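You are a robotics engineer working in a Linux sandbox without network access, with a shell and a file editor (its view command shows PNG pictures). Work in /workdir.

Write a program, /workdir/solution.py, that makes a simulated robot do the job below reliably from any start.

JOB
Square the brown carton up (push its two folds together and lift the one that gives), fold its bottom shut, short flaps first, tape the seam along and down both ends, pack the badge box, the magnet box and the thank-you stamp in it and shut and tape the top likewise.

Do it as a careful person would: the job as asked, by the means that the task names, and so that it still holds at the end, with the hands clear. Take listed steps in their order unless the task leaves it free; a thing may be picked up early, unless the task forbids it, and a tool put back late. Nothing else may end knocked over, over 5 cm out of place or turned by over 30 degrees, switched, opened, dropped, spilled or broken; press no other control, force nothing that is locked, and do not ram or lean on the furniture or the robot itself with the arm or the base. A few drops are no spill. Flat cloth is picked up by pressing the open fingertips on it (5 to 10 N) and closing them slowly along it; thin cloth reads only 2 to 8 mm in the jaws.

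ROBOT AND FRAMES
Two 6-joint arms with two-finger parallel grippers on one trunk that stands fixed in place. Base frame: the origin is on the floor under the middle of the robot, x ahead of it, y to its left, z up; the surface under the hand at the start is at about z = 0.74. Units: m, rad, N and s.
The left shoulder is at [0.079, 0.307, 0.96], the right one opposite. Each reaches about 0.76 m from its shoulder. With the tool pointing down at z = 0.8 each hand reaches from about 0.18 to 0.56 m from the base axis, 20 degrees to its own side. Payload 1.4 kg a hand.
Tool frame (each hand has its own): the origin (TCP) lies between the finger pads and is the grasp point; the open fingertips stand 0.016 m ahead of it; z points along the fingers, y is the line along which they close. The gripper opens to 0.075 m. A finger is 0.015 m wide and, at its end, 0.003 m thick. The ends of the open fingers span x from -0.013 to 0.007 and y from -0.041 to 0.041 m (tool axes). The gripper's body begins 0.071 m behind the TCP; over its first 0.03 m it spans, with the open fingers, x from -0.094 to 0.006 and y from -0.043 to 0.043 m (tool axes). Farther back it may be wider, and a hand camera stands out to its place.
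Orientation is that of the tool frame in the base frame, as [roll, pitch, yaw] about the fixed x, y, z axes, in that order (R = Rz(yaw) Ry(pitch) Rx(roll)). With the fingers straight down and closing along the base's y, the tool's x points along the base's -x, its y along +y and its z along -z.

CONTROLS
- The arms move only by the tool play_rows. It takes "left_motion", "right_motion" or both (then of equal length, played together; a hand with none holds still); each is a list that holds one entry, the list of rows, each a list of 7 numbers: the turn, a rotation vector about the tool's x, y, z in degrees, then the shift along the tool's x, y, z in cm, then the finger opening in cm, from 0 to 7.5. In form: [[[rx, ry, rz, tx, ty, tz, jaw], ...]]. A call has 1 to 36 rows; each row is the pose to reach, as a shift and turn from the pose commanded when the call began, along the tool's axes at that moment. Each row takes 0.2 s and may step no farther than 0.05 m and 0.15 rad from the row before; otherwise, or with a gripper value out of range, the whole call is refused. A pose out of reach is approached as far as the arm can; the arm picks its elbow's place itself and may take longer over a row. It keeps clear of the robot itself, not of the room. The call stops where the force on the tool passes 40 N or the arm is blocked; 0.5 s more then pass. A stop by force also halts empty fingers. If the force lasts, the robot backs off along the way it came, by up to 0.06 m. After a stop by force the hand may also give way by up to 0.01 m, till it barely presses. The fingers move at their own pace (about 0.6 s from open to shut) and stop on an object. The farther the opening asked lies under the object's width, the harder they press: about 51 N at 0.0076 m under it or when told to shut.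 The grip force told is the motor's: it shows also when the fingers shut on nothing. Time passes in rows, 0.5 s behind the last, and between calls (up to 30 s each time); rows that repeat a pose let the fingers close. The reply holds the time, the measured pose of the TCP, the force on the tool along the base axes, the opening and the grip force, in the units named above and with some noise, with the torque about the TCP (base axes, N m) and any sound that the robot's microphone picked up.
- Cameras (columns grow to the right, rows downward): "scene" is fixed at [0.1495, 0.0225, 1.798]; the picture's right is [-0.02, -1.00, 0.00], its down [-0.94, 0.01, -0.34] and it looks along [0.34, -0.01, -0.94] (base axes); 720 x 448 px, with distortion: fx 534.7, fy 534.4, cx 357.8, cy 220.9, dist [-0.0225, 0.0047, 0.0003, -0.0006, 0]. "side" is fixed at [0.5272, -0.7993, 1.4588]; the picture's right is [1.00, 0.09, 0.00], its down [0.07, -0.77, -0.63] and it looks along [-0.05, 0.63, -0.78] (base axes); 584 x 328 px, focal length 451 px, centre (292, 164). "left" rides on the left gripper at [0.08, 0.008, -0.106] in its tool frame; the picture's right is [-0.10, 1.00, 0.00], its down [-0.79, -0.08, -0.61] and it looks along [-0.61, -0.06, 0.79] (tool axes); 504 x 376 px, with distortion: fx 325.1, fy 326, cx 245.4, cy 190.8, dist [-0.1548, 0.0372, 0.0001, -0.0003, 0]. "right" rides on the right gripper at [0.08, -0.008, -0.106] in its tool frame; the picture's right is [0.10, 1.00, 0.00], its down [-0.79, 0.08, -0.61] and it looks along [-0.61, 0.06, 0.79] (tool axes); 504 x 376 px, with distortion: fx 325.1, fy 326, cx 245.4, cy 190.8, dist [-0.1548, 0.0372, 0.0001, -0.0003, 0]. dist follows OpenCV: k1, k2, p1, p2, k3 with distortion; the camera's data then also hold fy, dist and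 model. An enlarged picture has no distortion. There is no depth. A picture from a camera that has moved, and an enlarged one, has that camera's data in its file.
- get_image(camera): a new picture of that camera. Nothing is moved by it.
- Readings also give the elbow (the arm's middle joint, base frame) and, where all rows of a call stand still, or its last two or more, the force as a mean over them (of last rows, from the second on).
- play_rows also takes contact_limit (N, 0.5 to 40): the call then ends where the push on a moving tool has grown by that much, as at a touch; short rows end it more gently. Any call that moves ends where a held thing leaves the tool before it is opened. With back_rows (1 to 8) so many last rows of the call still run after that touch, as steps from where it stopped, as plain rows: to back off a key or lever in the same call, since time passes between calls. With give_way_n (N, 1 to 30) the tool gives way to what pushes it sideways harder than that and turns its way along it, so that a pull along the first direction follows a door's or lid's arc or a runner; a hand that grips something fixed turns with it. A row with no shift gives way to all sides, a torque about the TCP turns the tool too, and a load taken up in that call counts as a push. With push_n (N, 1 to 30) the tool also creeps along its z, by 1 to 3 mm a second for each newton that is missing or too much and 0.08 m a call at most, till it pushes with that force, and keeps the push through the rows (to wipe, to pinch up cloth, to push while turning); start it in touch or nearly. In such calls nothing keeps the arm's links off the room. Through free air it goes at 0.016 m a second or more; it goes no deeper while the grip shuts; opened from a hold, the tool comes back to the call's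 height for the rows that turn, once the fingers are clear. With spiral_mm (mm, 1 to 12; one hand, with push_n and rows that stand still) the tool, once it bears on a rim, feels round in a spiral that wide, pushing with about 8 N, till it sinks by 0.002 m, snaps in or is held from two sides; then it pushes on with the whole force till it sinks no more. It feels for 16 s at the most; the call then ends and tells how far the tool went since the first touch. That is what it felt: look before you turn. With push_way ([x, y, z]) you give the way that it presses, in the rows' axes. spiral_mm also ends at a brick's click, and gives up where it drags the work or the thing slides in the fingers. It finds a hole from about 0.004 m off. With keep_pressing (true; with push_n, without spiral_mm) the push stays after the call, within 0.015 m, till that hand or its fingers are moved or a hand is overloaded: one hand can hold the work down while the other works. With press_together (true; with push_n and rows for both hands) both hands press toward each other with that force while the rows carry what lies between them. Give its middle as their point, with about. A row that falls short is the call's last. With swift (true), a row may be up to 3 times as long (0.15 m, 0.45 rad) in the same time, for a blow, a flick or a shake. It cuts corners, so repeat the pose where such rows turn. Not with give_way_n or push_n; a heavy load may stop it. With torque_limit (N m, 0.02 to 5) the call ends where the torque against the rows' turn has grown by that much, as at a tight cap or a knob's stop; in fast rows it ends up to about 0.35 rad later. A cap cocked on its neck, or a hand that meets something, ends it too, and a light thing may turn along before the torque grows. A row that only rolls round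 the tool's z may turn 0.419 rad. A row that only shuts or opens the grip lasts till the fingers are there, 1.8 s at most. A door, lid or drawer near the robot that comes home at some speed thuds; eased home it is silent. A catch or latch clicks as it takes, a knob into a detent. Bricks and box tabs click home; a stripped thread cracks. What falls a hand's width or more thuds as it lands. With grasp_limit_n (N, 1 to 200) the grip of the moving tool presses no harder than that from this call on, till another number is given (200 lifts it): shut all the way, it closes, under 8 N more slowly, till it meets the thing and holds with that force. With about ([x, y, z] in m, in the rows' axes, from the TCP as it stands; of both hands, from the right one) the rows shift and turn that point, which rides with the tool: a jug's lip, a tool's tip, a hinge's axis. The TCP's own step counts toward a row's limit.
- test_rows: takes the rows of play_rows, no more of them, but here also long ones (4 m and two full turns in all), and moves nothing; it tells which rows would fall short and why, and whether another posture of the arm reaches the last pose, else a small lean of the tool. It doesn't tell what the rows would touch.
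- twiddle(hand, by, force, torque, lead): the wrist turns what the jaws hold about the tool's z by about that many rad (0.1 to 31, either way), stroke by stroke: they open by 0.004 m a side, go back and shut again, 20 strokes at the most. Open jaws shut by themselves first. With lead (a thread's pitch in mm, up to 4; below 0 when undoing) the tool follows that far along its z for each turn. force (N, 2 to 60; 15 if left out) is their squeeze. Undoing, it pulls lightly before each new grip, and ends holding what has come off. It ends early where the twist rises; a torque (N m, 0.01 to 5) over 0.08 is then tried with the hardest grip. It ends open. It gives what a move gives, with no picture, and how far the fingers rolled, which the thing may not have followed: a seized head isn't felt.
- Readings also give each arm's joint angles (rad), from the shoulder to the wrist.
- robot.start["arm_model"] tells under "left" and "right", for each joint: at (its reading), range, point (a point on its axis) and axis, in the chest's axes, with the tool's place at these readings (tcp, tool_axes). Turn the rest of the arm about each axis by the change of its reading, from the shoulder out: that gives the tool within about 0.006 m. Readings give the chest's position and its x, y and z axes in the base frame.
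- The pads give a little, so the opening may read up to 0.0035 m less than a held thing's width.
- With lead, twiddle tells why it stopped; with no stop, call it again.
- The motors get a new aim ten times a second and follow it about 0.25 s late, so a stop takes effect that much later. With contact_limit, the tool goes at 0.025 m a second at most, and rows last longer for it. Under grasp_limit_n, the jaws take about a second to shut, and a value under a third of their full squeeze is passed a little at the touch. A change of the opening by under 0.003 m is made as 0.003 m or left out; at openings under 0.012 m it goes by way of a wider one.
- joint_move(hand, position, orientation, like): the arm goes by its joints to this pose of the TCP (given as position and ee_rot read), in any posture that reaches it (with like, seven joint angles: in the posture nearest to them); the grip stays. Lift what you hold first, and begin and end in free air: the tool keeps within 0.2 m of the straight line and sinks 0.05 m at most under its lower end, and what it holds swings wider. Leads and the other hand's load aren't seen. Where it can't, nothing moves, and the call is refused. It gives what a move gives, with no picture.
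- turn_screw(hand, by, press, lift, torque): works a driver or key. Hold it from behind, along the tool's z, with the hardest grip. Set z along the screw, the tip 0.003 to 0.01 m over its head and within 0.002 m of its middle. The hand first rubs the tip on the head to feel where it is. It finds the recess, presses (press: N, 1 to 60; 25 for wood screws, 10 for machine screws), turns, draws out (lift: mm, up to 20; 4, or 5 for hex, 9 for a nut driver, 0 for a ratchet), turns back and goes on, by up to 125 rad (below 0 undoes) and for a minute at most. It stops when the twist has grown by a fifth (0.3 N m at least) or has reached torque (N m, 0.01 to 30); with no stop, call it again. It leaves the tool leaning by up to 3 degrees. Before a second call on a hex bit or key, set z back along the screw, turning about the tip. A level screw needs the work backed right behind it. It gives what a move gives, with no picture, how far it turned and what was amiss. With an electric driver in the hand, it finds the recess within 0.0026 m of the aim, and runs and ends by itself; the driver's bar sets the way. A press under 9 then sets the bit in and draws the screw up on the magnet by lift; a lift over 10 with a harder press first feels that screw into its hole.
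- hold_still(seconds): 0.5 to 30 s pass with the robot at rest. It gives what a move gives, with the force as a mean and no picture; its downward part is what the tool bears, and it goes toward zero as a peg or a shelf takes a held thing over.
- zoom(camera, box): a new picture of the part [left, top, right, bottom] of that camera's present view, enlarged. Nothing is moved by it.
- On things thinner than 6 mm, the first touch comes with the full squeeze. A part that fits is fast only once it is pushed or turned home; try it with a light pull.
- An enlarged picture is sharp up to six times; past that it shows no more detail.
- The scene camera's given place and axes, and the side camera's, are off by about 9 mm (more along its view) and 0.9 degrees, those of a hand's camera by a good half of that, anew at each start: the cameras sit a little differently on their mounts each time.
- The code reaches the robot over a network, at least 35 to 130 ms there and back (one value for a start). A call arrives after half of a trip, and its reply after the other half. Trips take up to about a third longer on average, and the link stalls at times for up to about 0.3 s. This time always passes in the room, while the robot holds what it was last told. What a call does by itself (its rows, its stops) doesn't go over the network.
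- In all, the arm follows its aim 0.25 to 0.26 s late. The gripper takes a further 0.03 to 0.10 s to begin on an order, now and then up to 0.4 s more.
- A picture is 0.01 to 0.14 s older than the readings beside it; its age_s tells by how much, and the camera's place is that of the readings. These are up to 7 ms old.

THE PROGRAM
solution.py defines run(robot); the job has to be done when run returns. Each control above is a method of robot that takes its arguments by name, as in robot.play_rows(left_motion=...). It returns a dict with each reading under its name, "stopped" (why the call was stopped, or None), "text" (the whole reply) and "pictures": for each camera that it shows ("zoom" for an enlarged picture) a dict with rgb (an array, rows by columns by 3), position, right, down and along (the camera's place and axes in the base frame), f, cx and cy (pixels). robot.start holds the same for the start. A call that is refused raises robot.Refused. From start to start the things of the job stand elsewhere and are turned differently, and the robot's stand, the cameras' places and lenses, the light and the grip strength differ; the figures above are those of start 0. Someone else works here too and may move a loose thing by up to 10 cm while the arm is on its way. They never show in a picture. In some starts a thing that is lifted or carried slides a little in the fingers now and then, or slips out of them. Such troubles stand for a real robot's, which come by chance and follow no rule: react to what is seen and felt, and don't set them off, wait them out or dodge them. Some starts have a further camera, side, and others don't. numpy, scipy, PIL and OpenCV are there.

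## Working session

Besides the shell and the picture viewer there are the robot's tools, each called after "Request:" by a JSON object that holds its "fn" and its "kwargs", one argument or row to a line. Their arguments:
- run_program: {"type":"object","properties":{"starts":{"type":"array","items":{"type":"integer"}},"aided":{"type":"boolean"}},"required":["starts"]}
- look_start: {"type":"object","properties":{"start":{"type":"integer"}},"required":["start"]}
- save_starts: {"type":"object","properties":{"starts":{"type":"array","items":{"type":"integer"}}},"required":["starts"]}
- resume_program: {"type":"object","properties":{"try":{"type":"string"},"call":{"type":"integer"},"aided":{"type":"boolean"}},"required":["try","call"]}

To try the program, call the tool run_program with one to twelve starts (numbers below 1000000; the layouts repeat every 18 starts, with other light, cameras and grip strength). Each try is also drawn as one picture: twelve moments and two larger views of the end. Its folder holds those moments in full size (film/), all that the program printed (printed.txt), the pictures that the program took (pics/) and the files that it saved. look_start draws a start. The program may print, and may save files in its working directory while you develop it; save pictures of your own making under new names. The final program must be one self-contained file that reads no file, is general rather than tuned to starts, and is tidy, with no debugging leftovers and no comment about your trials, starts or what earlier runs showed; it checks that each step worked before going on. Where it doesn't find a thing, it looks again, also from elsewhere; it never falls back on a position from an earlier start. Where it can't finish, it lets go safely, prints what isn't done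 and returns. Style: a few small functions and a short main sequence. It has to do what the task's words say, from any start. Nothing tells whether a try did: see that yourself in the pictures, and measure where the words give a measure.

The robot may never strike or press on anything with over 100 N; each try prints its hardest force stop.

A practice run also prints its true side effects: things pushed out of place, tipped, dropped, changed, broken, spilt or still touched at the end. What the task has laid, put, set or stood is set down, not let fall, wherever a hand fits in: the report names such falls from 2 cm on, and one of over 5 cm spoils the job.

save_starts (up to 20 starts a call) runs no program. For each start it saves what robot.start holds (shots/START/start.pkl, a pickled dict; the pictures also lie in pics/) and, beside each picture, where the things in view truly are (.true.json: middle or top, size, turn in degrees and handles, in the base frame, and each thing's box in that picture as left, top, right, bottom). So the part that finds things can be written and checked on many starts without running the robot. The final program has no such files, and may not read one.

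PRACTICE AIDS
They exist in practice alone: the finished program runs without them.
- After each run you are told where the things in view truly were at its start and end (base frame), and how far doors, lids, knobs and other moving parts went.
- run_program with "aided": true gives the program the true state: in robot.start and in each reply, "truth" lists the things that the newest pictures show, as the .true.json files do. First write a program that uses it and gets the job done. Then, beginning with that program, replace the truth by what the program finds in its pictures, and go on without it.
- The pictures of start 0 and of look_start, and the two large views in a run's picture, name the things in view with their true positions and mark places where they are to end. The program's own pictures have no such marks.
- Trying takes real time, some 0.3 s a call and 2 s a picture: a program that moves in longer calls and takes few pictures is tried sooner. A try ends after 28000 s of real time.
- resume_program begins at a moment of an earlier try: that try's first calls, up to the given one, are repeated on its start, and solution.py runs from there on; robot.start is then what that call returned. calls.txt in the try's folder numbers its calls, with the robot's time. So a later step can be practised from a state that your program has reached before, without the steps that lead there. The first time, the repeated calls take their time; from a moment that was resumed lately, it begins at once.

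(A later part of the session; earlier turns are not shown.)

View /workdir/runs/127_start84/film.png

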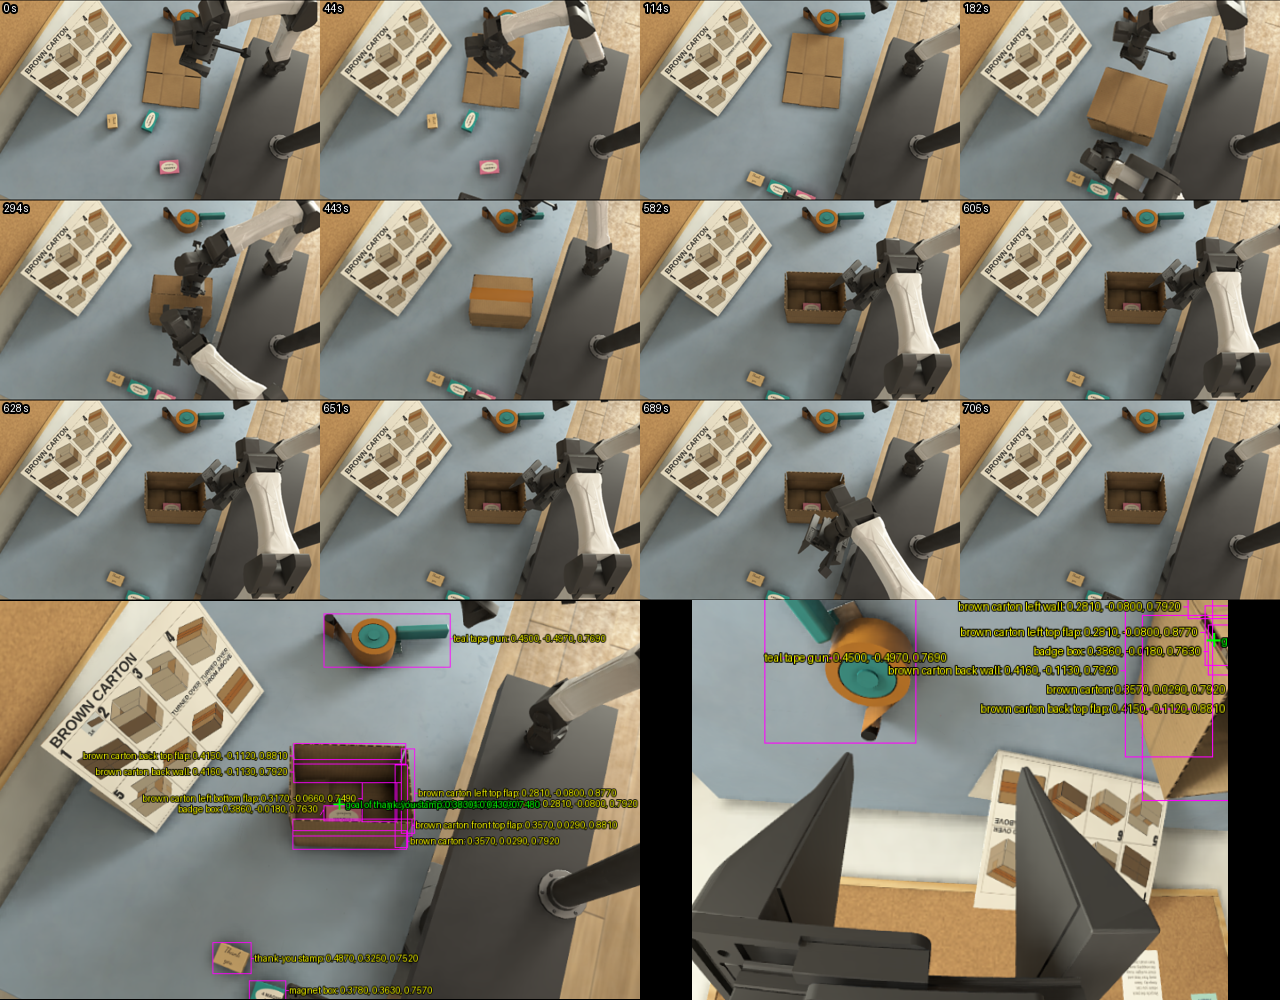

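```bash
cd /workdir && cat src/2_see.py src/3_look.py
```

```text
# ---- seeing

CORNERS = np.array([[i, j, k] for i in (-1, 1) for j in (-1, 1) for k in (-1, 1)]) / 2
EDGES = np.array([(a, a | b) for a in range(8) for b in (1, 2, 4) if not a & b])
SCENE_DOUBT = np.r_[0.01, 0.01, 0.02, [0.012] * 3]


def ramp(value, low, high):
    return np.clip((value - low) / (high - low), 0, 1).astype(np.float32)


class View:
    """A picture without distortion, its camera's pose, and its colours relative to the table's."""

    def __init__(self, picture, table=None):
        self.K = np.array([[picture['f'], 0, picture['cx']], [0, picture.get('fy', picture['f']), picture['cy']],
                           [0, 0, 1]])
        rgb = np.ascontiguousarray(picture['rgb'])
        if picture.get('dist') is not None:
            rgb = cv2.undistort(rgb, self.K, np.array(picture['dist'], float))
        u, _, v = np.linalg.svd(np.column_stack([picture['right'], picture['down'], picture['along']]))
        self.p, self.R = self.given = np.array(picture['position'], float), u @ v
        self.arm = None
        image = cv2.GaussianBlur(rgb.astype(np.float32), (0, 0), 0.8) + 4
        self.light = image.mean(2)
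        warm = np.log(image[..., 0] / image[..., 2])
        green = np.log(image[..., 1] / np.sqrt(image[..., 0] * image[..., 2]))
        if table is None:
            plain = (self.light > 50) & (np.abs(green) < 0.1) & (warm > -0.6)
            plain &= warm < np.percentile(warm[plain], 3) + 0.09
            table = np.median(warm[plain]), np.median(green[plain])
        self.table, self.warm, self.green = table, warm - table[0], green - table[1]

    def mask(self, colour):
        """How well each pixel fits a colour, from 0 to 1."""
        warm, green = self.warm, self.green
        if colour == 'table':
            return ramp(warm, 0.15, 0.09) * ramp(warm, -0.25, -0.15) * ramp(np.abs(green), 0.11, 0.08)
        if colour == 'brown':
            return ramp(warm, 0.42, 0.56) * ramp(np.abs(green), 0.25, 0.18)
        if colour == 'pink':
            return ramp(green, -0.1, -0.18)
        if colour == 'teal':
            return ramp(green, 0.09, 0.16) * ramp(warm, 0.15, 0)
        return np.maximum(self.mask('brown'), self.mask('teal'))

    def ride_on(self, arm):
        p, R = arm.chain(arm.read)[:2]
        self.arm, self.q, self.wrench = arm, arm.read, arm.aim.wrench
        self.mount = R.T @ (self.given[0] - p), R.T @ self.given[1]
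        self.p, self.R = self.placed(arm.error)

    def placed(self, error):
        """The camera's true pose if the scene camera, or the arm it rides on, has this error."""
        if self.arm is None:
            return self.given[0] + error[:3], turn(error[3:]) @ self.given[1]
        p, R = self.arm.actual(self.q, self.wrench, error)
        return p + R @ (self.mount[0] + error[18:21]), R @ turn(error[21:]) @ self.mount[1]

    def project(self, points, pose=None):
        p, R = pose or (self.p, self.R)
        ahead = (points - p) @ R
        return ahead[..., :2] / np.maximum(ahead[..., 2:], 0.01) * self.K[[0, 1], [0, 1]] + self.K[:2, 2]


def sample(image, pixels):
    pixels = pixels.astype(np.float32)
    return cv2.remap(image, pixels[..., 0], pixels[..., 1], cv2.INTER_LINEAR, borderValue=0)


def cuboid(centre, R, size):
    return centre + (CORNERS * size) @ R.T


def paint(shape, corners):
    """A mask of the boxes whose corners lie at these pixels."""
    mask = np.zeros(shape, np.uint8)
    for box in corners:
        cv2.fillConvexPoly(mask, cv2.convexHull(np.clip(box * 16, -2e6, 2e6).astype(np.int32)), 1, shift=4)
    return mask


def search(view, shape, colour, near, span, yaws, cell=0.003):
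    """Slides the outline of shape(x, y, yaw) over a top view; returns the best score (2 at most) and its x, y, yaw."""
    boxes = shape(near[0], near[1], 0)
    level = (boxes[..., 2].max() + TABLE) / 2
    half = int((np.linalg.norm(boxes[..., :2] - near[:2], axis=2).max() + boxes[..., 2].max() - TABLE) / cell) + 6
    steps = np.arange(-half - int(span / cell), half + int(span / cell) + 1) * cell
    grid = np.dstack([*np.meshgrid(near[0] + steps, near[1] + steps), np.full((len(steps),) * 2, level)])
    pixels = view.project(grid)
    table = sample(view.mask('table'), pixels)
    thing = cv2.morphologyEx(sample(view.mask(colour), pixels), cv2.MORPH_CLOSE, np.ones((13, 13))) * (1 - table)
    best = -np.inf, None
    for yaw in yaws:
        rays = shape(near[0], near[1], yaw) - view.p
        flat = view.p[:2] + rays[..., :2] * (level - view.p[2]) / rays[..., 2:]
        inside = paint((2 * half + 1,) * 2, (flat - near[:2]) / cell + half)
        ring = cv2.dilate(inside, np.ones((9, 9), np.uint8)) - inside
        template = (inside / inside.sum() - ring / ring.sum()).astype(np.float32)
        _, score, _, at = cv2.minMaxLoc(cv2.matchTemplate(thing - table, template, cv2.TM_CCORR))
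        if score > best[0]:
            best = score, np.r_[near[:2] + steps[np.array(at) + half], yaw]
    return best


def outline(view, boxes, pose, gap):
    """Points on the boxes' outline in the picture: which they are, their pixels and their outward normals."""
    corners = view.project(boxes, pose)
    height, width = view.warm.shape
    covered = paint((2 * height, 2 * width), 2 * corners + 0.5)
    lengths = np.linalg.norm(boxes[:, EDGES[:, 0]] - boxes[:, EDGES[:, 1]], axis=2).ravel()
    counts = np.ceil(lengths / gap - 0.6).astype(int)
    edge = np.repeat(np.arange(counts.size), counts)
    share = (np.arange(edge.size) - np.repeat(np.cumsum(counts) - counts, counts) + 0.5) / counts[edge]
    box, (start, end) = edge // 12, EDGES[edge % 12].T
    pixels = view.project(on_edges(boxes, box, start, end, share), pose)
    normals = (corners[box, end] - corners[box, start])[:, ::-1] * [1, -1]
    normals /= np.linalg.norm(normals, axis=1)[:, None] + 1e-9
    normals *= np.sign(((pixels - corners[box].mean(1)) * normals).sum(1))[:, None]
    keep = np.einsum('nkc,nc->nk', corners[box] - pixels[:, None], normals).max(1) < 0.05
    keep &= (pixels > 3).all(1) & (pixels < [width - 4, height - 4]).all(1)
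    for distance in (1, 4):
        beyond = np.round(2 * (pixels + distance * normals) + 0.5).astype(int)
        keep &= covered[np.clip(beyond[:, 1], 0, 2 * height - 1), np.clip(beyond[:, 0], 0, 2 * width - 1)] == 0
    return [part[keep] for part in (box, start, end, share)], pixels[keep], normals[keep]


def on_edges(boxes, box, start, end, share):
    return boxes[box, start] + share[:, None] * (boxes[box, end] - boxes[box, start])


def find_edges(thing, table, pixels, normals, reach):
    """Where the thing gives way to bare table, along each normal; and whether it does."""
    steps = np.arange(-int(reach) - 5, int(reach) + 6.0)
    inner, outer = (sample(mask, pixels[:, None] + steps[:, None] * normals[:, None]) for mask in (thing, table))
    inner, outer = (np.lib.stride_tricks.sliding_window_view(line, 11, 1) for line in (inner, outer))
    score = np.minimum(inner[..., :4].mean(2), outer[..., 7:].mean(2))
    best, each = np.argmax(score - 0.15 * np.abs(steps[5:-5]) / reach, 1), np.arange(len(pixels))
    offsets = steps[5:-5][best] + (inner - outer)[each, best].sum(1) / 2
    return pixels + offsets[:, None] * normals, score[each, best] > 0.5


Fit = namedtuple('Fit', 'x doubt seen matched')


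def fit(views, shape, colour, guess, doubt, reaches=(0.02, 0.012, 0.006, 0.004, 0.003), poses=None, gap=0.007):
    """Fits the boxes shape(*x) to the outline in the views; with poses(x), all of x but three moves the cameras."""
    guess, doubt, count = np.array(guess, float), np.array(doubt, float), 3 if poses else len(guess)
    poses = poses or (lambda x: [(view.p, view.R) for view in views])
    masks, x = [(view.mask(colour), view.mask('table')) for view in views], guess
    for reach in reaches:
        boxes, edges, total = shape(*x[:count]), [], 0
        for view, mask, pose in zip(views, masks, poses(x)):
            scale = norm(boxes.mean((0, 1)) - pose[0]) / view.K[0, 0]
            which, pixels, normals = outline(view, boxes, pose, gap)
            found, good = find_edges(*mask, pixels, normals, max(3, reach / scale)) if len(pixels) else (pixels, [])
            edges.append(([part[good] for part in which], found[good], scale * normals[good]))
            total += len(pixels)

        def misses(x):
            boxes = shape(*x[:count])
            return np.concatenate([((view.project(on_edges(boxes, *which), pose) - found) * normals).sum(1)
                                   for view, pose, (which, found, normals) in zip(views, poses(x), edges)])

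        miss, change = misses(x), np.zeros(len(x))
        slopes = np.column_stack([(misses(x + 1e-3 * step) - miss) / 1e-3 for step in np.diag(doubt)])
        for spread in np.geomspace(reach, reach / 4, 5):
            weights = 1 / (1 + ((miss + slopes @ change) / spread) ** 2) ** 2 / max(reach / 3, 0.002) ** 2
            certainty = slopes.T @ (weights[:, None] * slopes) + np.eye(len(x))
            change = np.linalg.solve(certainty, -slopes.T @ (weights * miss) - (x - guess) / doubt)
        x = x + change * doubt
    good = int((np.abs(miss + slopes @ change) < 0.002).sum())
    return Fit(x, doubt * np.sqrt(np.diag(np.linalg.inv(certainty))), good / max(total, 1), good / max(len(miss), 1))


# ---- the shapes of the things

LENGTH, WIDTH, FLAP, CARD = 0.22, 0.15, 0.075, 0.0035
LONG_WALL, SHORT_WALL = 0.101, 0.094
STRAIGHT, SHUT = np.zeros(4), np.radians([95, 95, 90, 90])
FLAT = 2 * DEG
Item = namedtuple('Item', 'name colour size')
MAGNET = Item('magnet box', 'teal', (0.085, 0.045, 0.035))
BADGE = Item('badge box', 'pink', (0.075, 0.05, 0.03))
STAMP = Item('thank-you stamp', 'brown', (0.06, 0.04, 0.025))
ITEMS = MAGNET, BADGE, STAMP


def carton(centre, R, corner=90 * DEG, lower=STRAIGHT, upper=STRAIGHT):
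    """Walls and flaps as boxes. R's columns run along, across and up it; flaps go by walls +x, -x, +y, -y."""
    across, boxes = heading(corner), []
    walls = ((LENGTH / 2 * X, across, cross(across, Z), WIDTH, SHORT_WALL),
             (-LENGTH / 2 * X, across, cross(Z, across), WIDTH, SHORT_WALL),
             (WIDTH / 2 * across, X, Y, LENGTH, LONG_WALL), (-WIDTH / 2 * across, X, -Y, LENGTH, LONG_WALL))
    for (middle, along, out, width, height), *folds in zip(walls, lower, upper):
        middle = middle + CARD / 2 * out
        boxes.append(cuboid(middle, np.column_stack([along, out, Z]), (width, CARD, height)))
        for end, fold in zip((-Z, Z), folds):
            flap = end * np.cos(fold) - out * np.sin(fold)
            boxes.append(cuboid(middle + end * height / 2 + 0.038 * flap,
                                np.column_stack([along, cross(flap, along), flap]), (width - 0.007, CARD, FLAP)))
    return centre + np.array(boxes) @ R.T


def lying_carton(x, y, yaw, corner=FLAT):
    """The carton on its long wall; yaw points from its bottom to its top."""
    up = heading(yaw)
    centre = np.array([x, y, TABLE + CARD + WIDTH / 2 * np.sin(corner)])
    return carton(centre, np.column_stack([cross(up, Z), Z, up]), corner)


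def item_shape(item):
    return lambda x, y, yaw: cuboid([x, y, TABLE + item.size[2] / 2], turn(yaw * Z), item.size)[None]


# ---- finding things, and finding out how the arms and cameras are off

CAMERA = np.array([0.08, 0, -0.106])
GAZE = frame([-0.42, 0, 0.91], Y)
MIDDLE = np.array([0.4, -0.1, TABLE])


def gaze(target, eye, roll):
    """The aim that has the hand's camera at eye and target in its picture, above the fingers."""
    towards = unit(target - eye)
    R = turn(roll * DEG * towards) @ frame(towards, cross(Z, towards + 0.3 * X)) @ GAZE.T
    return Aim(eye - R @ CAMERA, R)


def survey_aims(arm, target, count=9):
    """Safe poses that show target, as different from each other as the joints allow."""
    random, aims, joints = np.random.default_rng(0), [], []
    for _ in range(1500):
        eye = np.array([random.uniform(0.15, 0.45), arm.side * random.uniform(-0.15, 0.35), random.uniform(0.95, 1.15)])
        aim = gaze(target, eye, random.uniform(-150, 150))
        hand = aim.p + np.vstack([HAND_OUTLINE, TIP]) @ aim.R.T
        if hand[:, 0].max() < 0.5 and hand[:, 2].min() > 0.87 and (arm.side * hand[:, 1]).min() > -0.17 \
                and aim.p[0] > 0.22 and norm((aim.p - arm.shoulder)[:2]) > 0.2 and arm.ease([aim]) > 0.1:
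            aims.append(aim)
            joints.append(arm.motors(aim)[0] * [1, 1, 1, 1, 2, 1])
    joints = np.array(joints)
    distances = np.array([norm(aim.p - target) for aim in aims])
    chosen = [int(np.argmin(distances))]
    while len(chosen) < count:
        apart = np.linalg.norm(joints[:, None] - joints[chosen], axis=2).min(1)
        chosen.append(int(np.argmax(apart / distances)))
    return [aims[i] for i in sorted(chosen, key=lambda i: joints[i][5])]


def spot(view, shape, colour, near, span, yaws, least=1.0):
    """The x, y and yaw of a thing within span of near, or None if the view does not show it."""
    score, place = search(view, shape, colour, near, span, yaws)
    if score < least:
        return None
    found = fit([view], shape, colour, place, [0.01, 0.01, 0.15], (0.012, 0.008, 0.005, 0.003), gap=0.005)
    return found.x if found.seen > 0.3 else None


def views_around(rig, arm):
    """The scene camera's view, and then more from a hand's camera and from above while that arm is out of the way."""
    rig.rest()
    yield rig.overview()
    for y in (0.2, 0.6, -0.1):
        target, eye = np.array([0.42, arm.side * y, TABLE]), np.array([0.27, arm.side * (0.12 + 0.6 * y), 1.15])
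        aim, = arm.easiest([gaze(target, eye, arm.side * roll)] for roll in (90, -90))
        rig.travel({arm: aim._replace(jaw=OPEN)}, hold=1)
        yield rig.overview()
        yield rig.look(arm)


def find(rig, arm, name, spotter):
    """Looks for a thing, from one place after the other."""
    for view in views_around(rig, arm):
        place = spotter(view)
        if place is not None:
            return place
    raise Trouble(f'the {name} is nowhere to be seen')


def slot_darkness(view, x, y, yaw):
    """How dark the slots between the upper flaps are, if the flat carton lies this way round."""
    along, across = np.meshgrid(np.r_[-0.115:-0.06:0.005, 0.06:0.115:0.005], np.arange(-0.012, 0.012, 0.001))
    up = heading(yaw)
    points = [x, y, TABLE + 0.01] + along[..., None] * up + (0.035 + across[..., None]) * cross(Z, up)
    light = sample(view.light, view.project(points)) + 1
    return np.median(1 - light.min(0) / np.median(light, 0))


def fit_flat(view, place):
    """The flat carton's x, y and yaw, or None; the camera may be nearer or farther than it is said to be."""
    found = fit([view], lying_carton, 'brown', np.r_[place, 0], [0.02, 0.02, 0.1, 0.02],
                poses=lambda x: [(view.p + x[3] * unit(on_table(place) - view.p), view.R)])
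    return found.x[:3] if found.seen > 0.3 else None


def spot_flat(view):
    score, place = search(view, lying_carton, 'brown', MIDDLE, 0.35, np.arange(-90, 90, 5) * DEG)
    place = fit_flat(view, place) if score > 1 else None
    if place is None:
        return None
    yaw = max((place[2], wrap(place[2] + np.pi)), key=lambda yaw: slot_darkness(view, *place[:2], yaw))
    return np.r_[place[:2], yaw]


def find_flat(rig):
    """The flat carton's x, y and yaw, and an enlarged view of it."""
    place = find(rig, rig.right, 'carton', spot_flat)
    rig.rest()
    view = rig.overview(on_table(place), 0.55)
    place = fit_flat(view, place)
    check(place is not None, 'the carton does not lie flat where it was seen')
    return place, view


def on_table(place, height=0.0):
    return np.array([place[0], place[1], TABLE + height])


def survey(rig, arm, target):
    views = []
    for aim in survey_aims(arm, target):
        try:
            rig.swing(arm, aim)
        except rig.robot.Refused:
            continue
        rig.go(arm, aim, hold=0)
        views.append(rig.look(arm))
    rig.swing(arm, arm.home)
    return views


def calibrate(rig):
    """Looks at the flat carton from many sides and works out how the arms and cameras differ from their readings."""
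    for arm in rig.arms:
        rig.swing(arm, arm.home)
    place, view = find_flat(rig)
    views = [view] + survey(rig, rig.left, on_table(place)) + survey(rig, rig.right, on_table(place))
    later = fit_flat(rig.overview(on_table(place), 0.55), place)
    check(later is not None and norm((later - place) * [1, 1, 0.2]) < 0.002, 'the carton moved while it was measured')

    def errors(x):
        return dict(zip((None, rig.left, rig.right), np.split(x[3:], [6, 6 + len(ARM_DOUBT)])))

    found = fit(views, lying_carton, 'brown', np.r_[place, np.zeros(6 + 2 * len(ARM_DOUBT))],
                np.r_[0.03, 0.03, 0.1, SCENE_DOUBT, ARM_DOUBT, ARM_DOUBT],
                (0.05, 0.04, 0.03, 0.02, 0.012, 0.006, 0.004, 0.003),
                lambda x: [view.placed(errors(x)[view.arm]) for view in views])
    note('cal', found, views=views, poses=[view.placed(errors(found.x)[view.arm]) for view in views])  #dev
    check(found.matched > 0.6 and found.seen > 0.3, 'the cameras do not agree on where the carton is')
    rig.scene_error, rig.left.error, rig.right.error = errors(found.x).values()
    rig.places['carton'] = found.x[:3]
    for arm in rig.arms:
        rig.swing(arm, arm.home)
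```

```bash
cd /workdir && python3 -c "
import cv2,numpy as np
fs=['495_scene','497_scene','498_left','500_scene','501_left','503_scene','504_left']
ims=[cv2.resize(cv2.imread(f'runs/127_start84/pics/{f}.png'),(500,340)) for f in fs]
for i,f in zip(ims,fs): cv2.putText(i,f,(5,20),0,0.6,(0,0,255),2)
ims+=[np.zeros_like(ims[0])]*2
cv2.imwrite('v/m.png',np.vstack([np.hstack(ims[i:i+3]) for i in (0,3,6)]))"
```

```text
(no output)
```

View /workdir/v/m.png

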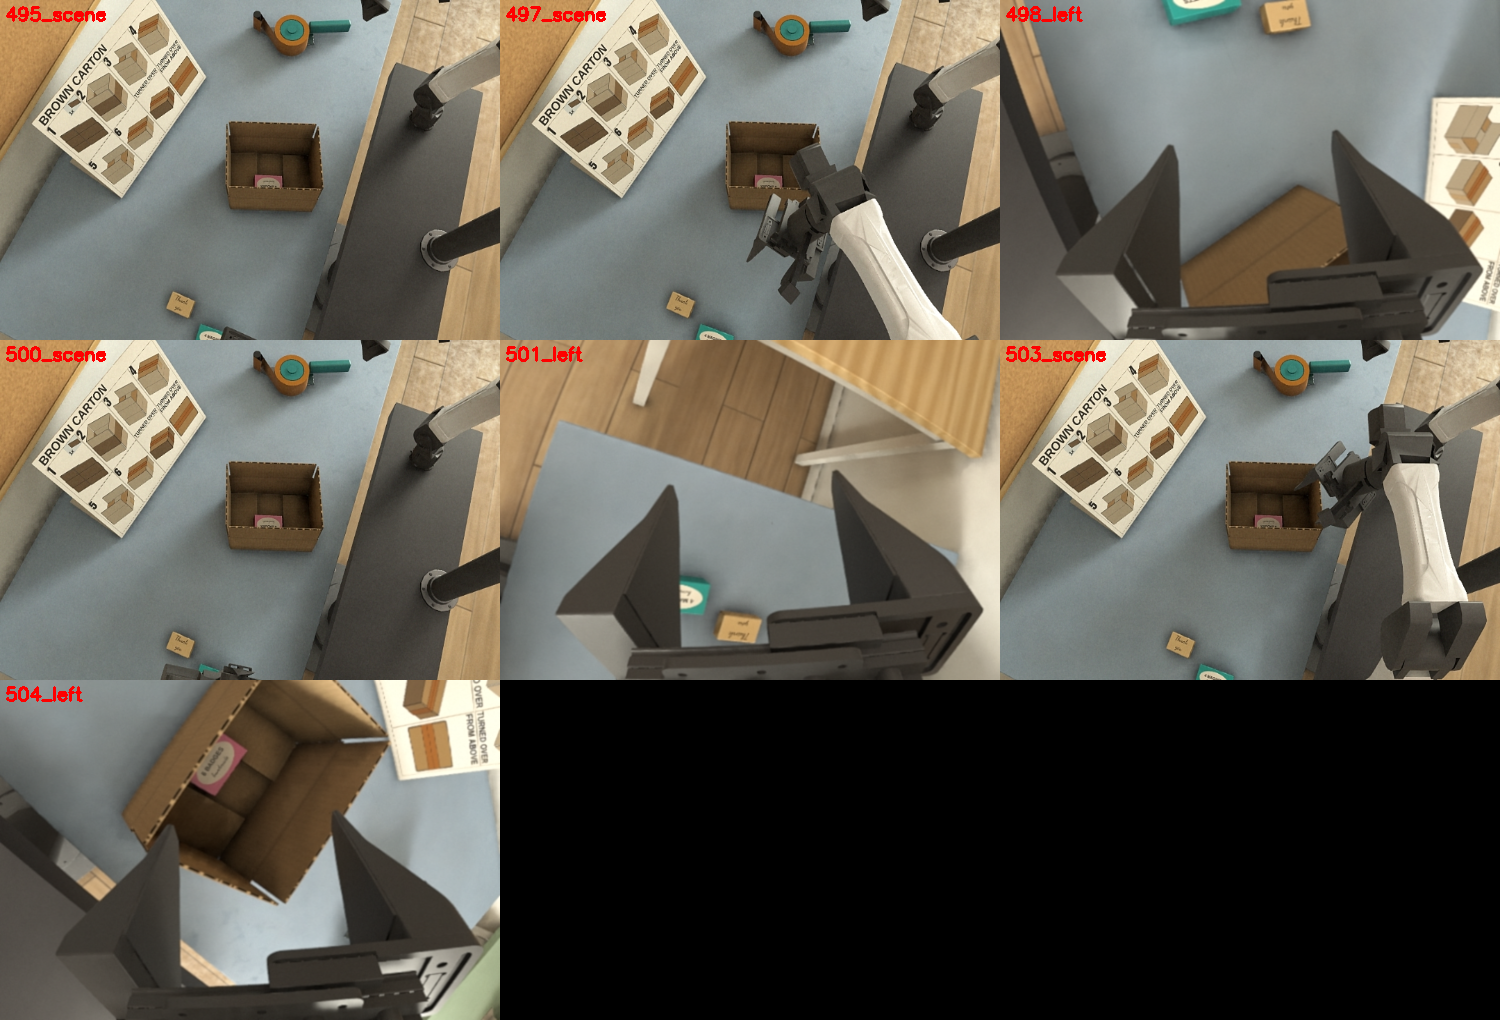

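```bash
cd /workdir && cat src/8_tape.py
```

```text
# ---- the tape gun

ROLLER = np.array([0.1415, -0.051, 0.003])
GUN_GRIP = np.array([-0.05, -0.017, 0]), frame(lean(X, 35), Y)
GUN_PARTS = np.array([cuboid([-0.09, -0.017, 0], np.eye(3), (0.127, 0.021, 0.028))]
                     + [cuboid([0.034, 0.008, 0], turn(angle * DEG * Z), (0.106, 0.014, 0.048))
                        for angle in range(0, 180, 15)])
GUN_NOSE = cuboid(ROLLER, np.eye(3), (0.026, 0.026, 0.05))[None]
Rest = namedtuple('Rest', 'roll pitch height')
RIGHT_SIDE_UP, UPSIDE_DOWN = Rest(0, 0, 0.029), Rest(180, -3, 0.027)
ON_EDGE = Rest(90, -6, 0.047), Rest(-90, -21, 0.049), Rest(-90, 48, 0.087)
RESTS = RIGHT_SIDE_UP, UPSIDE_DOWN, *ON_EDGE


def gun_turn(yaw, pitch, roll):
    return turn(yaw * Z) @ turn(pitch * DEG * Y) @ turn(roll * DEG * X)


def lying_gun(x, y, yaw, rest=RIGHT_SIDE_UP, parts=GUN_PARTS):
    return [x, y, TABLE + rest.height] + parts @ gun_turn(yaw, rest.pitch, rest.roll).T


def gun_grasp(arm, place, R=GUN_GRIP[1].T, handle=ZERO):
    """The aim that holds the lying gun, rolled about its handle as far as the arm needs to reach it."""
    grip = lying_gun(*place, parts=GUN_GRIP[0])
    return arm.reachable(touch(grip, gun_turn(place[2], 0, roll) @ R.T, tip=handle)
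                         for roll in sorted(range(-30, 31, 3), key=abs))


def spot_gun(view, near=np.array([0.42, -0.5]), span=0.3):
    return spot(view, lying_gun, 'brown or teal', near, span, np.arange(-90, 91, 6) * DEG)


def find_fallen_gun(rig):
    """The way in which the gun lies, and its x, y and yaw."""
    handle, fits = np.linspace([[-0.145, -0.027, 0], [-0.145, -0.007, 0]], [[-0.05, -0.027, 0], [-0.05, -0.007, 0]]), []
    for view, rest, yaws in product(views_around(rig, rig.right), RESTS, np.arange(-180, 180, 6).reshape(2, -1) * DEG):
        parts = np.concatenate([GUN_PARTS, GUN_NOSE]) if rest in ON_EDGE else GUN_PARTS
        shape = partial(lying_gun, rest=rest, parts=parts)
        score, place = search(view, shape, 'brown or teal', np.array([0.4, -0.48]), 0.27, yaws)
        found = fit([view], shape, 'brown or teal', place, [0.01, 0.01, 0.15], (0.012, 0.008, 0.005, 0.003), gap=0.005)
        teal = sample(view.mask('teal'), view.project(lying_gun(*found.x, rest, handle))).mean()
        fits.append((score + found.seen + teal, rest, found.x))
    rig.rest()
    score, rest, place = max(fits, key=lambda found: found[0])
    note('fallen', rest[:2], place * [1000, 1000, 1 / DEG], np.array([max(f[0] for f in fits if f[1] is r) for r in RESTS]).round(2), D['T'].get('teal tape gun'))  #dev
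    check(score > 1.6, 'the tape gun is nowhere to be seen')
    return rest, place


def topple_gun(rig, rest, place):
    """Tips the gun off its edge, onto its side plate."""
    arm, hub = rig.right, gun_turn(place[2], rest.pitch, rest.roll)[:, 2]
    top = on_table(lying_gun(*place, rest, np.array([0.034, 0.008, 0])), 0.092)
    outwards = (top - arm.shoulder) * [1, 1, 0]
    way = arm.easiest(([touch(top + out * hub + up * Z, frame(lean(outwards, tilt), cross(Z, outwards)), jaw=0)
                        for out, up in ((0.06, 0.13), (0.06, 0), (0, 0.008), (-0.045, 0.008), (-0.045, 0.13))]
                       for tilt in (0, 15, 30, 45)), 0.1, 0.0)
    check(way, 'the tape gun is out of reach')
    rig.travel({arm: way[0]})
    rig.go(arm, *way[1:], step=0.012)


def turn_gun(rig, rest, place):
    """Lifts the gun by the end of its handle, so loosely that it swings down, and lays it down right side up."""
    arm, across = rig.right, gun_turn(place[2], 0, rest.roll)[:, 1]
    end, middle = lying_gun(*place, rest, np.array([-0.11, -0.017, 0])), np.array([0.38, -0.48, TABLE])
    laying = (0.13, 0.3), (0.13, 0.26), (0.06, 0.25), (-0.02, 0.21), (-0.08, 0.12), (-0.09, 0.031)

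    def ways():
        for yaw, side, low, high in product(np.radians([0, 25, -25, 50, -50]), (1, -1), *[(0, 20, -20, 40, -40)] * 2):
            R, lifted = (frame(lean(heading(place[2]), tilt), side * across) for tilt in (low, high))
            arc = [Aim(middle + ahead * heading(yaw) + height * Z,
                       frame(lean(heading(yaw), 15 + 70 * height), side * heading(yaw + np.pi / 2)))
                   for ahead, height in laying]
            yield [Aim(end + 0.1 * Z, R, OPEN), Aim(end, R), Aim(on_table(0.7 * end + 0.3 * middle, 0.3), lifted), *arc]

    way = arm.easiest(ways(), 0.08, -0.03, above=0.005)
    check(way, 'the tape gun is out of reach')
    rig.travel({arm: way[0]})
    rig.go(arm, way[1], step=0.015)
    rig.grip([arm], 0, rows=5, grasp_limit_n=GENTLE)
    check(0.015 < arm.gap < 0.035, 'the tape gun is not in the fingers')
    arm.taken_from, arm.weight, arm.weight_at = way[-1], 4.0, ZERO
    rig.go(arm, way[2], step=0.02, hold=0)
    rig.travel({arm: way[3]}, hold=2)
    rig.go(arm, *way[4:], step=0.015)
    arm.weight = 0.0
    let_go(rig, arm, OPEN)
    rig.shift({arm: 0.08 * Z})


def right_gun(rig):
    """Sees to it that the gun lies right side up and handy again after a mishap."""
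    for _ in range(5):
        rest, place = find_fallen_gun(rig)
        if rest is RIGHT_SIDE_UP and abs(place[2]) < 65 * DEG and rig.right.ease([gun_grasp(rig.right, place)]) > -0.1:
            rig.places['tape gun'] = place
            return
        (topple_gun if rest in ON_EDGE else turn_gun)(rig, rest, place)
    raise Trouble('the tape gun could not be righted')


class Gun:
    """The tape gun in the right hand: its place and turn there, and where it belongs on the table."""

    def __init__(self, rig):
        self.rig, self.arm, self.twist = rig, rig.right, 4 * DEG
        self.p, self.R = -GUN_GRIP[0] @ GUN_GRIP[1], GUN_GRIP[1].T
        if 'gun home' in rig.places:
            right_gun(rig)
        reach_for(rig, 'tape gun', self.arm, spot_gun, self.plan)
        self.home = rig.places.setdefault('gun home', rig.places['tape gun'])
        rig.grip([self.arm], 0, rows=4, grasp_limit_n=200)
        check(0.015 < self.arm.gap < 0.037, 'the tape gun is not in the fingers')
        self.p = self.p + (self.arm.aim.p - self.arm.pose()[0]) @ self.arm.aim.R * [1, 0, 1]
        self.arm.weight, self.arm.weight_at = 5.0, self.p + self.R @ (0.008 * X)
        self.arm.taken_from = self.lying(self.home)
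        grasp = self.lying(rig.places['tape gun'])
        rig.go(self.arm, self.arm.above(grasp, 0.03), self.arm.above(grasp, 0.15), step=0.02, hold=0)
        check(self.arm.gap < 0.027, 'the tape gun sits askew in the fingers')

    def plan(self, place):
        grasp = self.lying(place)
        return self.arm, (Aim(grasp.p - 0.1 * grasp.R[:, 2], grasp.R, OPEN), grasp)

    def lying(self, place):
        return gun_grasp(self.arm, place, self.R, self.p + self.R @ GUN_GRIP[0])

    def roller(self):
        return self.arm.point(self.p + self.R @ ROLLER)

    def over(self, box, u, z, slope, force=ZERO, v=0.0):
        """The aim that has the roller at u and z by the seam, with the handle raised by slope towards the robot."""
        yaw = box.place[2] + np.interp(u, [-0.1, 0.122], [self.twist, -5 * DEG])
        R = turn(yaw * Z) @ turn(slope * DEG * Y) @ turn(90 * DEG * X)
        return touch(box.at(u, v, z), R @ self.R.T, force, tip=self.p + self.R @ ROLLER)

    def choose_twist(self, box):
        """Twists the gun just enough for the wrist to reach the near wall; more brings the camera to the shoulder."""
        for self.twist in np.arange(9) * DEG:
            if self.arm.motors(self.over(box, -END, DEPTH, 41, 5.5 * box.u))[1] > 0.07:
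                return

    def measure(self):
        """Holds the gun low over bare table and finds how it has come to sit in the fingers."""
        self.rig.travel({self.arm: self.over(Box([0.41, -0.25, 17 * DEG], 0.8), 0, 0, 48)}, hold=2)
        p, R = self.arm.pose()

        def held(*x):
            turned = turn(self.R @ x[3:]) @ self.R
            return self.p + self.R @ (GUN_GRIP[0] + x[:3]) - turned @ GUN_GRIP[0], turned

        def shape(*x):
            return p + (held(*x)[0] + GUN_PARTS @ held(*x)[1].T) @ R.T

        found = fit([self.rig.overview(p, 0.45)], shape, 'brown or teal', np.zeros(6),
                    [0.005, 0.004, 0.005, 0.02, 0.08, 0.02], (0.025, 0.02, 0.012, 0.006, 0.004, 0.003), gap=0.005)
        note('held', np.round(found.x * ([1000] * 3 + [1 / DEG] * 3), 1), round(found.seen, 2), round(found.matched, 2))  #dev
        check(self.arm.gap > 0.015, 'the tape gun has slipped')
        if found.seen > 0.35 and found.matched > 0.6:
            self.p, self.R = held(*found.x * [0, 0, 1, 0, 1, 0])
            self.arm.taken_from = self.lying(self.home)


# ---- taping

END, TOP, DEPTH = 0.126, 0.013, -0.064
FAR_STRAY = -0.0055  # The stretched arm carries the gun left of where it reads.
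FINGER_EDGE = TIP + 0.004 * X


def pressing(box, u, z, force, yaw, tilt):
    """The left hand's open fingers on the top, one each side of the seam."""
    towards = turn(-yaw * DEG * Z) @ box.u
    return touch(box.at(u, 0, z), frame(lean(towards, tilt), cross(Z, towards)), -force * Z, OPEN, FINGER_EDGE)


def hold_flaps(rig, box):
    """Presses both long flaps shut near the robot's end, and then leans the hand out of the gun's way."""
    arm, hand, shift = rig.left, partial(pressing, box, -0.04), ZERO

    def on_flaps(angle):
        """The hand turns as it goes down, so that its fingertips come in towards the seam with the flaps."""
        apart = min((WIDTH / 2 - 0.055 * np.sin(angle * DEG)) / 0.039, 0.97)
        force = np.interp(angle, [min(np.mean(box.long_flaps), 82), 90], [0, 14])
        return hand(0.002 + 0.055 * np.cos(angle * DEG), force, np.arccos(apart) / DEG, 20)

    rig.travel({arm: hand(0.09, 0, 14, 20)})
    rig.go(arm, on_flaps(10), step=0.015, hold=0)
    for aims in ([*map(on_flaps, (42, 50, 58, 66))], [*map(on_flaps, (74, 82, 90))], [hand(0.002, 15, 60, 30)],
                 [hand(0.002, 16, 60, 40)], [hand(0.002, 18, 60, 49)]):
        rig.go(arm, *(aim._replace(p=aim.p + shift) for aim in aims), step=0.007, swing=0.07)
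        miss = aims[-1].p + aims[-1].R @ FINGER_EDGE - arm.point(FINGER_EDGE)
        check(abs(miss[2]) < 0.015 and abs(miss @ box.v) < 0.017, 'the long flaps do not go down')
        shift = np.clip(shift + 0.6 * miss, -0.01, 0.01) * [1, 1, 0]


def leave_flaps(rig, box):
    p, R = rig.left.pose()
    rig.go(rig.left, Aim(p + 0.006 * box.v + 0.016 * Z, R), rows=3, hold=0)
    rig.go(rig.left, Aim(p + 0.1 * box.v + 0.025 * Z, R), Aim(p + 0.22 * box.v + 0.08 * (box.u + Z), R), hold=0)


def hold_far_end(rig, box):
    rig.travel({rig.left: pressing(box, 0.04, 0.06, 0, 42, 26)})
    for z, force in (0.03, 0), (0.012, 0), (0.001, 4), (0.001, 19):
        rig.go(rig.left, pressing(box, 0.04, z, force, 42, 26), step=0.015, rows=2)
        check(rig.left.point(FINGER_EDGE)[2] < box.c[2] + z + 0.012, 'a long flap has come up')


class Taping:
    """Guides the gun's roller round the carton. It rolls freely, so it may not press on the corners."""

    def __init__(self, rig, gun, box):
        self.rig, self.gun, self.box = rig, gun, box
        self.drag, self.hand, self.felt = ZERO, None, None

    def roll(self, u, z, slope, normal=ZERO, force=0.0, tolerance=0.008, give=0.03):
        """Rolls on to u and z, pressing on the face with this normal, which is then taken to be where it is felt."""
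        rig, box, v = self.rig, self.box, np.interp(u, [0.09, 0.12], [-0.002, FAR_STRAY])
        for _ in range(5):
            self.drag = self.drag - (self.drag @ normal) * normal
            leg = {rig.right: self.gun.over(box, u, z, slope, self.drag - force * normal, v)}
            if self.hand:
                leg[rig.left] = self.hand._replace(wrench=self.hand.wrench + np.r_[force * self.brace, ZERO])
            rig.move([leg], step=0.006 if force else 0.012, swing=0.05, rows=2)
            check(rig.right.gap > 0.015, 'the tape gun has slipped')
            note('gun', self.gun, box, round(1000 * u), round(1000 * z), round(force, 1), np.round([box.u, box.v, Z] @ self.drag, 1))  #dev
            miss = box.at(u, v, z) - self.gun.roller()
            beyond = miss @ normal
            stray = miss - beyond * normal
            check(abs(beyond) < give, 'the roller does not bear on the carton')
            box.c = box.c - beyond * normal
            if abs(beyond) < 0.003:
                self.drag = np.clip(self.drag + 60 * stray, -2, 2)
            if norm(stray) < tolerance:
                break
        check(norm(stray) < 0.015, 'the roller does not follow the carton')

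    def glide(self, u, z, slope, tolerance=0.012):
        self.drag = 0.5 * self.drag
        self.roll(u, z, slope, tolerance=tolerance)

    def follow(self):
        """Looks where the carton has got to, allowing for how much farther than seen the far wall was felt."""
        seen = follow_box(self.rig, self.box)
        if seen:
            if self.felt is None:
                self.felt = np.clip(0.75 * (self.box.c - seen.c) @ seen.u, -0.008, 0.012)
            seen.c = seen.c + self.felt * seen.u
            self.box = seen

    def far_wall(self):
        rig, gun, box = self.rig, self.gun, self.box
        rig.go(gun.arm, gun.over(box, 0.09, 0.04, 62), step=0.02, hold=0)
        self.roll(0.09, TOP, 62, Z, 2)
        rig.go(gun.arm, gun.over(box, 0.09, 0.04, 62), gun.over(box, 0.15, 0.04, 68),
               gun.over(box, 0.147, DEPTH, 80, v=FAR_STRAY), step=0.02, swing=0.07, hold=0)
        self.hand, self.brace = rig.left.aim, 0.45 * box.u
        self.glide(END + 0.01, DEPTH, 80, 0.005)
        self.roll(END, DEPTH, 80, box.u, 2)
        self.roll(END, DEPTH, 80, box.u, 5)
        self.drag = self.drag + 0.7 * Z
        for z, slope in ((-0.051, 79), (-0.038, 76), (-0.025, 72), (-0.013, 68)):
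            self.roll(END, z, slope, box.u, 5, 0.005)
        self.glide(END + 0.003, -0.008, 66)
        self.hand = None
        self.glide(END + 0.003, 0.026, 62)
        self.glide(0.1, 0.024, 62, 0.004)
        self.roll(0.1, TOP, 62, Z, 2.5, 0.004)

    def seam(self, start, end):
        for u in np.linspace(start, end, 1 + int((start - end) / 0.012)):
            self.roll(u, TOP, np.interp(u, [-0.1, 0.06], [53, 62]), Z, np.interp(u, [0.03, 0.06], [7, 10]))

    def near_wall(self):
        rig, box = self.rig, self.box
        hold_far_end(rig, box)
        self.gun.choose_twist(box)
        with suppress(Trouble):  # It may run over the corner by itself.
            self.roll(-0.098, TOP, 52, Z, 6, 0.003, give=0.008)
            self.glide(-0.098, TOP + 0.004, 52)
            self.glide(-END - 0.012, TOP + 0.004, 48, 0.008)
        self.glide(-END - 0.01, -0.017, 42, 0.004)
        self.hand, self.brace = rig.left.aim, -0.45 * box.u
        self.roll(-END, -0.017, 41, -box.u, 2.5, 0.004)
        for z in np.linspace(-0.017, DEPTH, 5):
            with suppress(OutOfReach):
                self.roll(-END, z, 41, -box.u, 5.5, 0.005)

    def cut(self):
        """Tips the gun until the blade cuts, and takes it away."""
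        rig, gun, box = self.rig, self.gun, self.box
        rig.heard.clear()
        with suppress(Trouble):
            for slope in (48, 53, 58, 63):
                self.roll(-END - 0.0008 * (slope - 46), DEPTH, slope, -box.u, 5, 0.014)
                if 'snap' in ' '.join(rig.heard):
                    break
        rig.move([{rig.left: self.hand, gun.arm: gun.over(box, -0.148, DEPTH, slope)}], step=0.006, rows=3, hold=0)
        rig.move([{rig.left: Aim(self.hand.p + 0.01 * Z, self.hand.R), gun.arm: gun.over(box, -0.15, -0.01, 57)},
                  {rig.left: Aim(self.hand.p + 0.06 * Z, self.hand.R), gun.arm: gun.over(box, -0.145, 0.04, 60)}],
                 step=0.02, hold=0)


def lay_tape(rig, gun):
    box = find_box(rig)
    hold_flaps(rig, box)
    box = follow_box(rig, box)
    check(box and (np.abs(box.place - WORK_PLACES[rig.upright]) < [0.02, 0.025, 7 * DEG]).all(), 'the carton has moved')
    gun.measure()
    rig.travel({gun.arm: gun.over(box, 0.06, 0.06, 50, v=-0.2)}, {gun.arm: gun.over(box, 0.09, 0.08, 55, v=-0.1)})
    taping = Taping(rig, gun, box)
    taping.far_wall()
    taping.seam(0.1, 0.075)
    leave_flaps(rig, box)
    taping.follow()
    taping.seam(0.062, -0.09)
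    taping.follow()
    taping.near_wall()
    taping.cut()
    rig.rest()


def bare_length(view, box, start, end):
    """How much of the line from start to end looks like the card beside it, and so has no tape on it."""
    line = np.linspace(start, end, int(norm(end - start) / 0.002))[:, None]
    colours = np.dstack([view.warm, 2 * view.green, 0.7 * np.log(view.light)]).astype(np.float32)
    band = line + np.outer(np.linspace(-0.01, 0.01, 9), box.v)
    middle, *sides = (np.median(sample(colours, view.project(band + v * box.v)), 1) for v in (0, 0.05, -0.05))
    contrast = np.linalg.norm(np.maximum(middle - sides, [-np.inf, -np.inf, 0]), axis=2).min(0)
    return 0.002 * (contrast < 0.08).sum()


def check_tape(rig):
    """Looks at the seam from above, and at each end with a hand's camera."""
    box = find_box(rig)
    bare = [bare_length(rig.overview(box.c, 0.35), box, box.at(-0.106, 0, 0), box.at(0.106, 0, 0))]
    walls = {arm: box.at(arm.side * (LENGTH / 2 + CARD), 0, 0) for arm in rig.arms}
    rig.travel({arm: gaze(wall - 0.03 * Z, box.at(arm.side * 0.21, arm.side * 0.15, 0.11), 30)
                for arm, wall in walls.items()}, hold=1)
    bare += [bare_length(rig.look(arm), box, wall - 0.008 * Z, wall - 0.044 * Z) for arm, wall in walls.items()]
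    rig.rest()
    note('bare', np.round(bare, 3))  #dev
    check(max(bare) < 0.007, 'the tape has a gap')


def tape(rig):
    """Tapes the far end, the seam and the near end in one run, and puts the gun back."""
    fold_long_flaps(rig)
    lay_tape(rig, Gun(rig))
    put_back(rig, rig.right)
    rig.places['tape gun'] = rig.places.pop('gun home')
    check_tape(rig)
```

```bash
cd /workdir && cat src/7_fold.py; cat dev/ends.py
```

```text
# ---- folding the flaps

def fold_short_flaps(rig):
    """Bends both short flaps in and pinches them against their walls, so that they stay down."""
    box = bring_to_work_place(rig)

    def hands(inward, height, torque=0.0, jaw=0.07):
        """The inner fingertips, so far in from the short walls and above the rim."""
        tip, leg = np.interp(height, [-0.026, 0.055, 0.095], [24, 35, 47]), {}
        touching = np.arctan2(inward, height) / DEG > box.short_flaps
        for arm, touches in zip(rig.arms, touching):
            out, side = arm.side * box.u, arm.side * box.v
            point = box.c + (LENGTH / 2 + jaw / 2 - inward) * out + (height - 0.003) * Z + 0.002 * side
            push = -torque / (inward ** 2 + height ** 2) * (touching.all() * height * out + touches * inward * Z)
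            leg[arm] = touch(point, frame(lean(-side, tip), cross(side, Z)), push, jaw)
        return leg

    rig.travel(hands(-0.025, 0.095, jaw=0.055))
    rig.move([hands(-0.025, 0.055, jaw=0.055)])
    rig.short_flaps = 95
    rig.move([hands(-0.003, 0.055, jaw=0.055), hands(0.02, 0.052, 0.24, 0.055), hands(0.035, 0.04, 0.33),
              hands(0.04, 0.02, 0.33), hands(0.04, 0, 0.33), hands(0.036, -0.026, 0.33),
              hands(0.044, -0.026, 0.17, 0.055)], step=0.01)
    check(all(arm.point()[2] < box.c[2] - 0.018 for arm in rig.arms), 'a short flap does not go down')
    for jaw in (0.013, 0.055) * 2:
        with suppress(Trouble):
            rig.grip(rig.arms, jaw, rows=4)
    rig.move([hands(0.036, 0.03, jaw=0.055), hands(0.02, 0.095, jaw=0.055)], hold=0)
    check(min(find_box(rig).short_flaps) > 60, 'a short flap does not stay down')


def crease_long_flap(rig, box, arm, other):
    """Presses a long flap flat with one hand, while the other backs the opposite wall; returns the angle reached."""
    side, edge = arm.side * box.v, TIP - 0.009 * X
    hinge, brace = box.c + WIDTH / 2 * side, box.c - (WIDTH / 2 + CARD) * side - 0.01 * Z
    angle, torque, reach = 0, 0.35, 0.061

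    def normal(angle):
        return side * np.cos(angle * DEG) + Z * np.sin(angle * DEG)

    def hands(angle, torque=0.0, off=0.0, up=0.0):
        push = -torque / 0.058 * normal(np.interp(angle, [12, 60, 92], [0, 42, 88]))
        point = hinge + reach * normal(angle + 90) + (0.005 + off) * normal(angle) + up * Z
        return {arm: touch(point, frame(lean(-side, 18) + 0.3 * box.u, cross(side, Z)), push, 0, edge),
                other: touch(brace - off * side + up * Z, frame(lean(side, 50), cross(Z, side)), -(push @ side) * side,
                             OPEN, edge)}

    rig.travel(hands(0, 0, 0.035, 0.04))
    rig.move([hands(0, 0, 0.025), hands(0, 0, 0.008)], step=0.02, hold=0)
    for _ in range(20):
        goal, before = min(max(angle, 0) + 12, 92), angle
        rig.move([hands(goal, torque)], step=0.008, rows=2)
        lever = arm.point(edge) - hinge - (other.point(edge) - brace) @ side * side
        radius = np.hypot(lever @ side, lever[2])
        angle = (np.arctan2(-lever @ side, lever[2]) + 0.005 / radius) / DEG
        note('long', round(goal), round(torque, 2), round(1000 * reach), round(angle), round(1000 * radius))  #dev
        if angle > 88 or angle < before + 1.5 and torque > (0.6 if angle > 80 else 0.89):
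            break
        torque = np.clip(torque + 0.015 * (goal - angle) + 0.05 * (goal == 92), 0.3, 0.9)
        reach = np.clip(reach + 0.8 * (0.06 - radius), 0.055, 0.085)
    reach = 0.061
    rig.move([hands(min(angle, 70), 0.2, 0.002), hands(min(angle, 45), 0, 0.006), hands(min(angle, 25), 0, 0.025)],
             step=0.02, hold=0)
    return angle


def fold_long_flaps(rig):
    """Creases both long flaps, so that they stay bent in far enough for one hand to press them shut."""
    for left in range(4, -1, -1):
        box = bring_to_work_place(rig)
        if min(box.long_flaps) > 34:
            return
        check(left, 'a long flap does not stay bent')
        reached = crease_long_flap(rig, box, *(rig.arms if box.long_flaps[0] <= 34 else rig.arms[::-1]))
        if reached < 40 and max(box.long_flaps) < 20:
            fold_short_flaps(rig)  # One of them is in the long flap's way.
#!/usr/bin/env python3
"""sheet of the check_tape pictures: ends.py RUN start..."""
import sys,glob,re,cv2,numpy as np
run=sys.argv[1]; rows=[]
for s in sys.argv[2:]:
    fs=sorted(glob.glob(f'runs/{run}_start{s}/pics/*.png'),key=lambda f:int(f.split('/')[-1].split('_')[0])); k=[f.split('_')[-1][:-4] for f in fs]
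    idx=[i for i in range(len(k)-3) if k[i:i+4]==['zoom','zoom','left','right']]
    row=[]
    for i in (idx[0],idx[-1]) if idx else ():
        for j in (1,2,3):
            im=cv2.imread(fs[i+j]); im=cv2.resize(im,(260,260) if j==1 else (330,260),interpolation=cv2.INTER_AREA)
            cv2.putText(im,f"{s} #{fs[i+j].split('/')[-1][:3]} n{len(idx)}",(3,14),0,0.45,(0,255,255),1); row.append(im)
    rows.append(np.hstack(row))
cv2.imwrite('v/m.png',np.vstack(rows))
```

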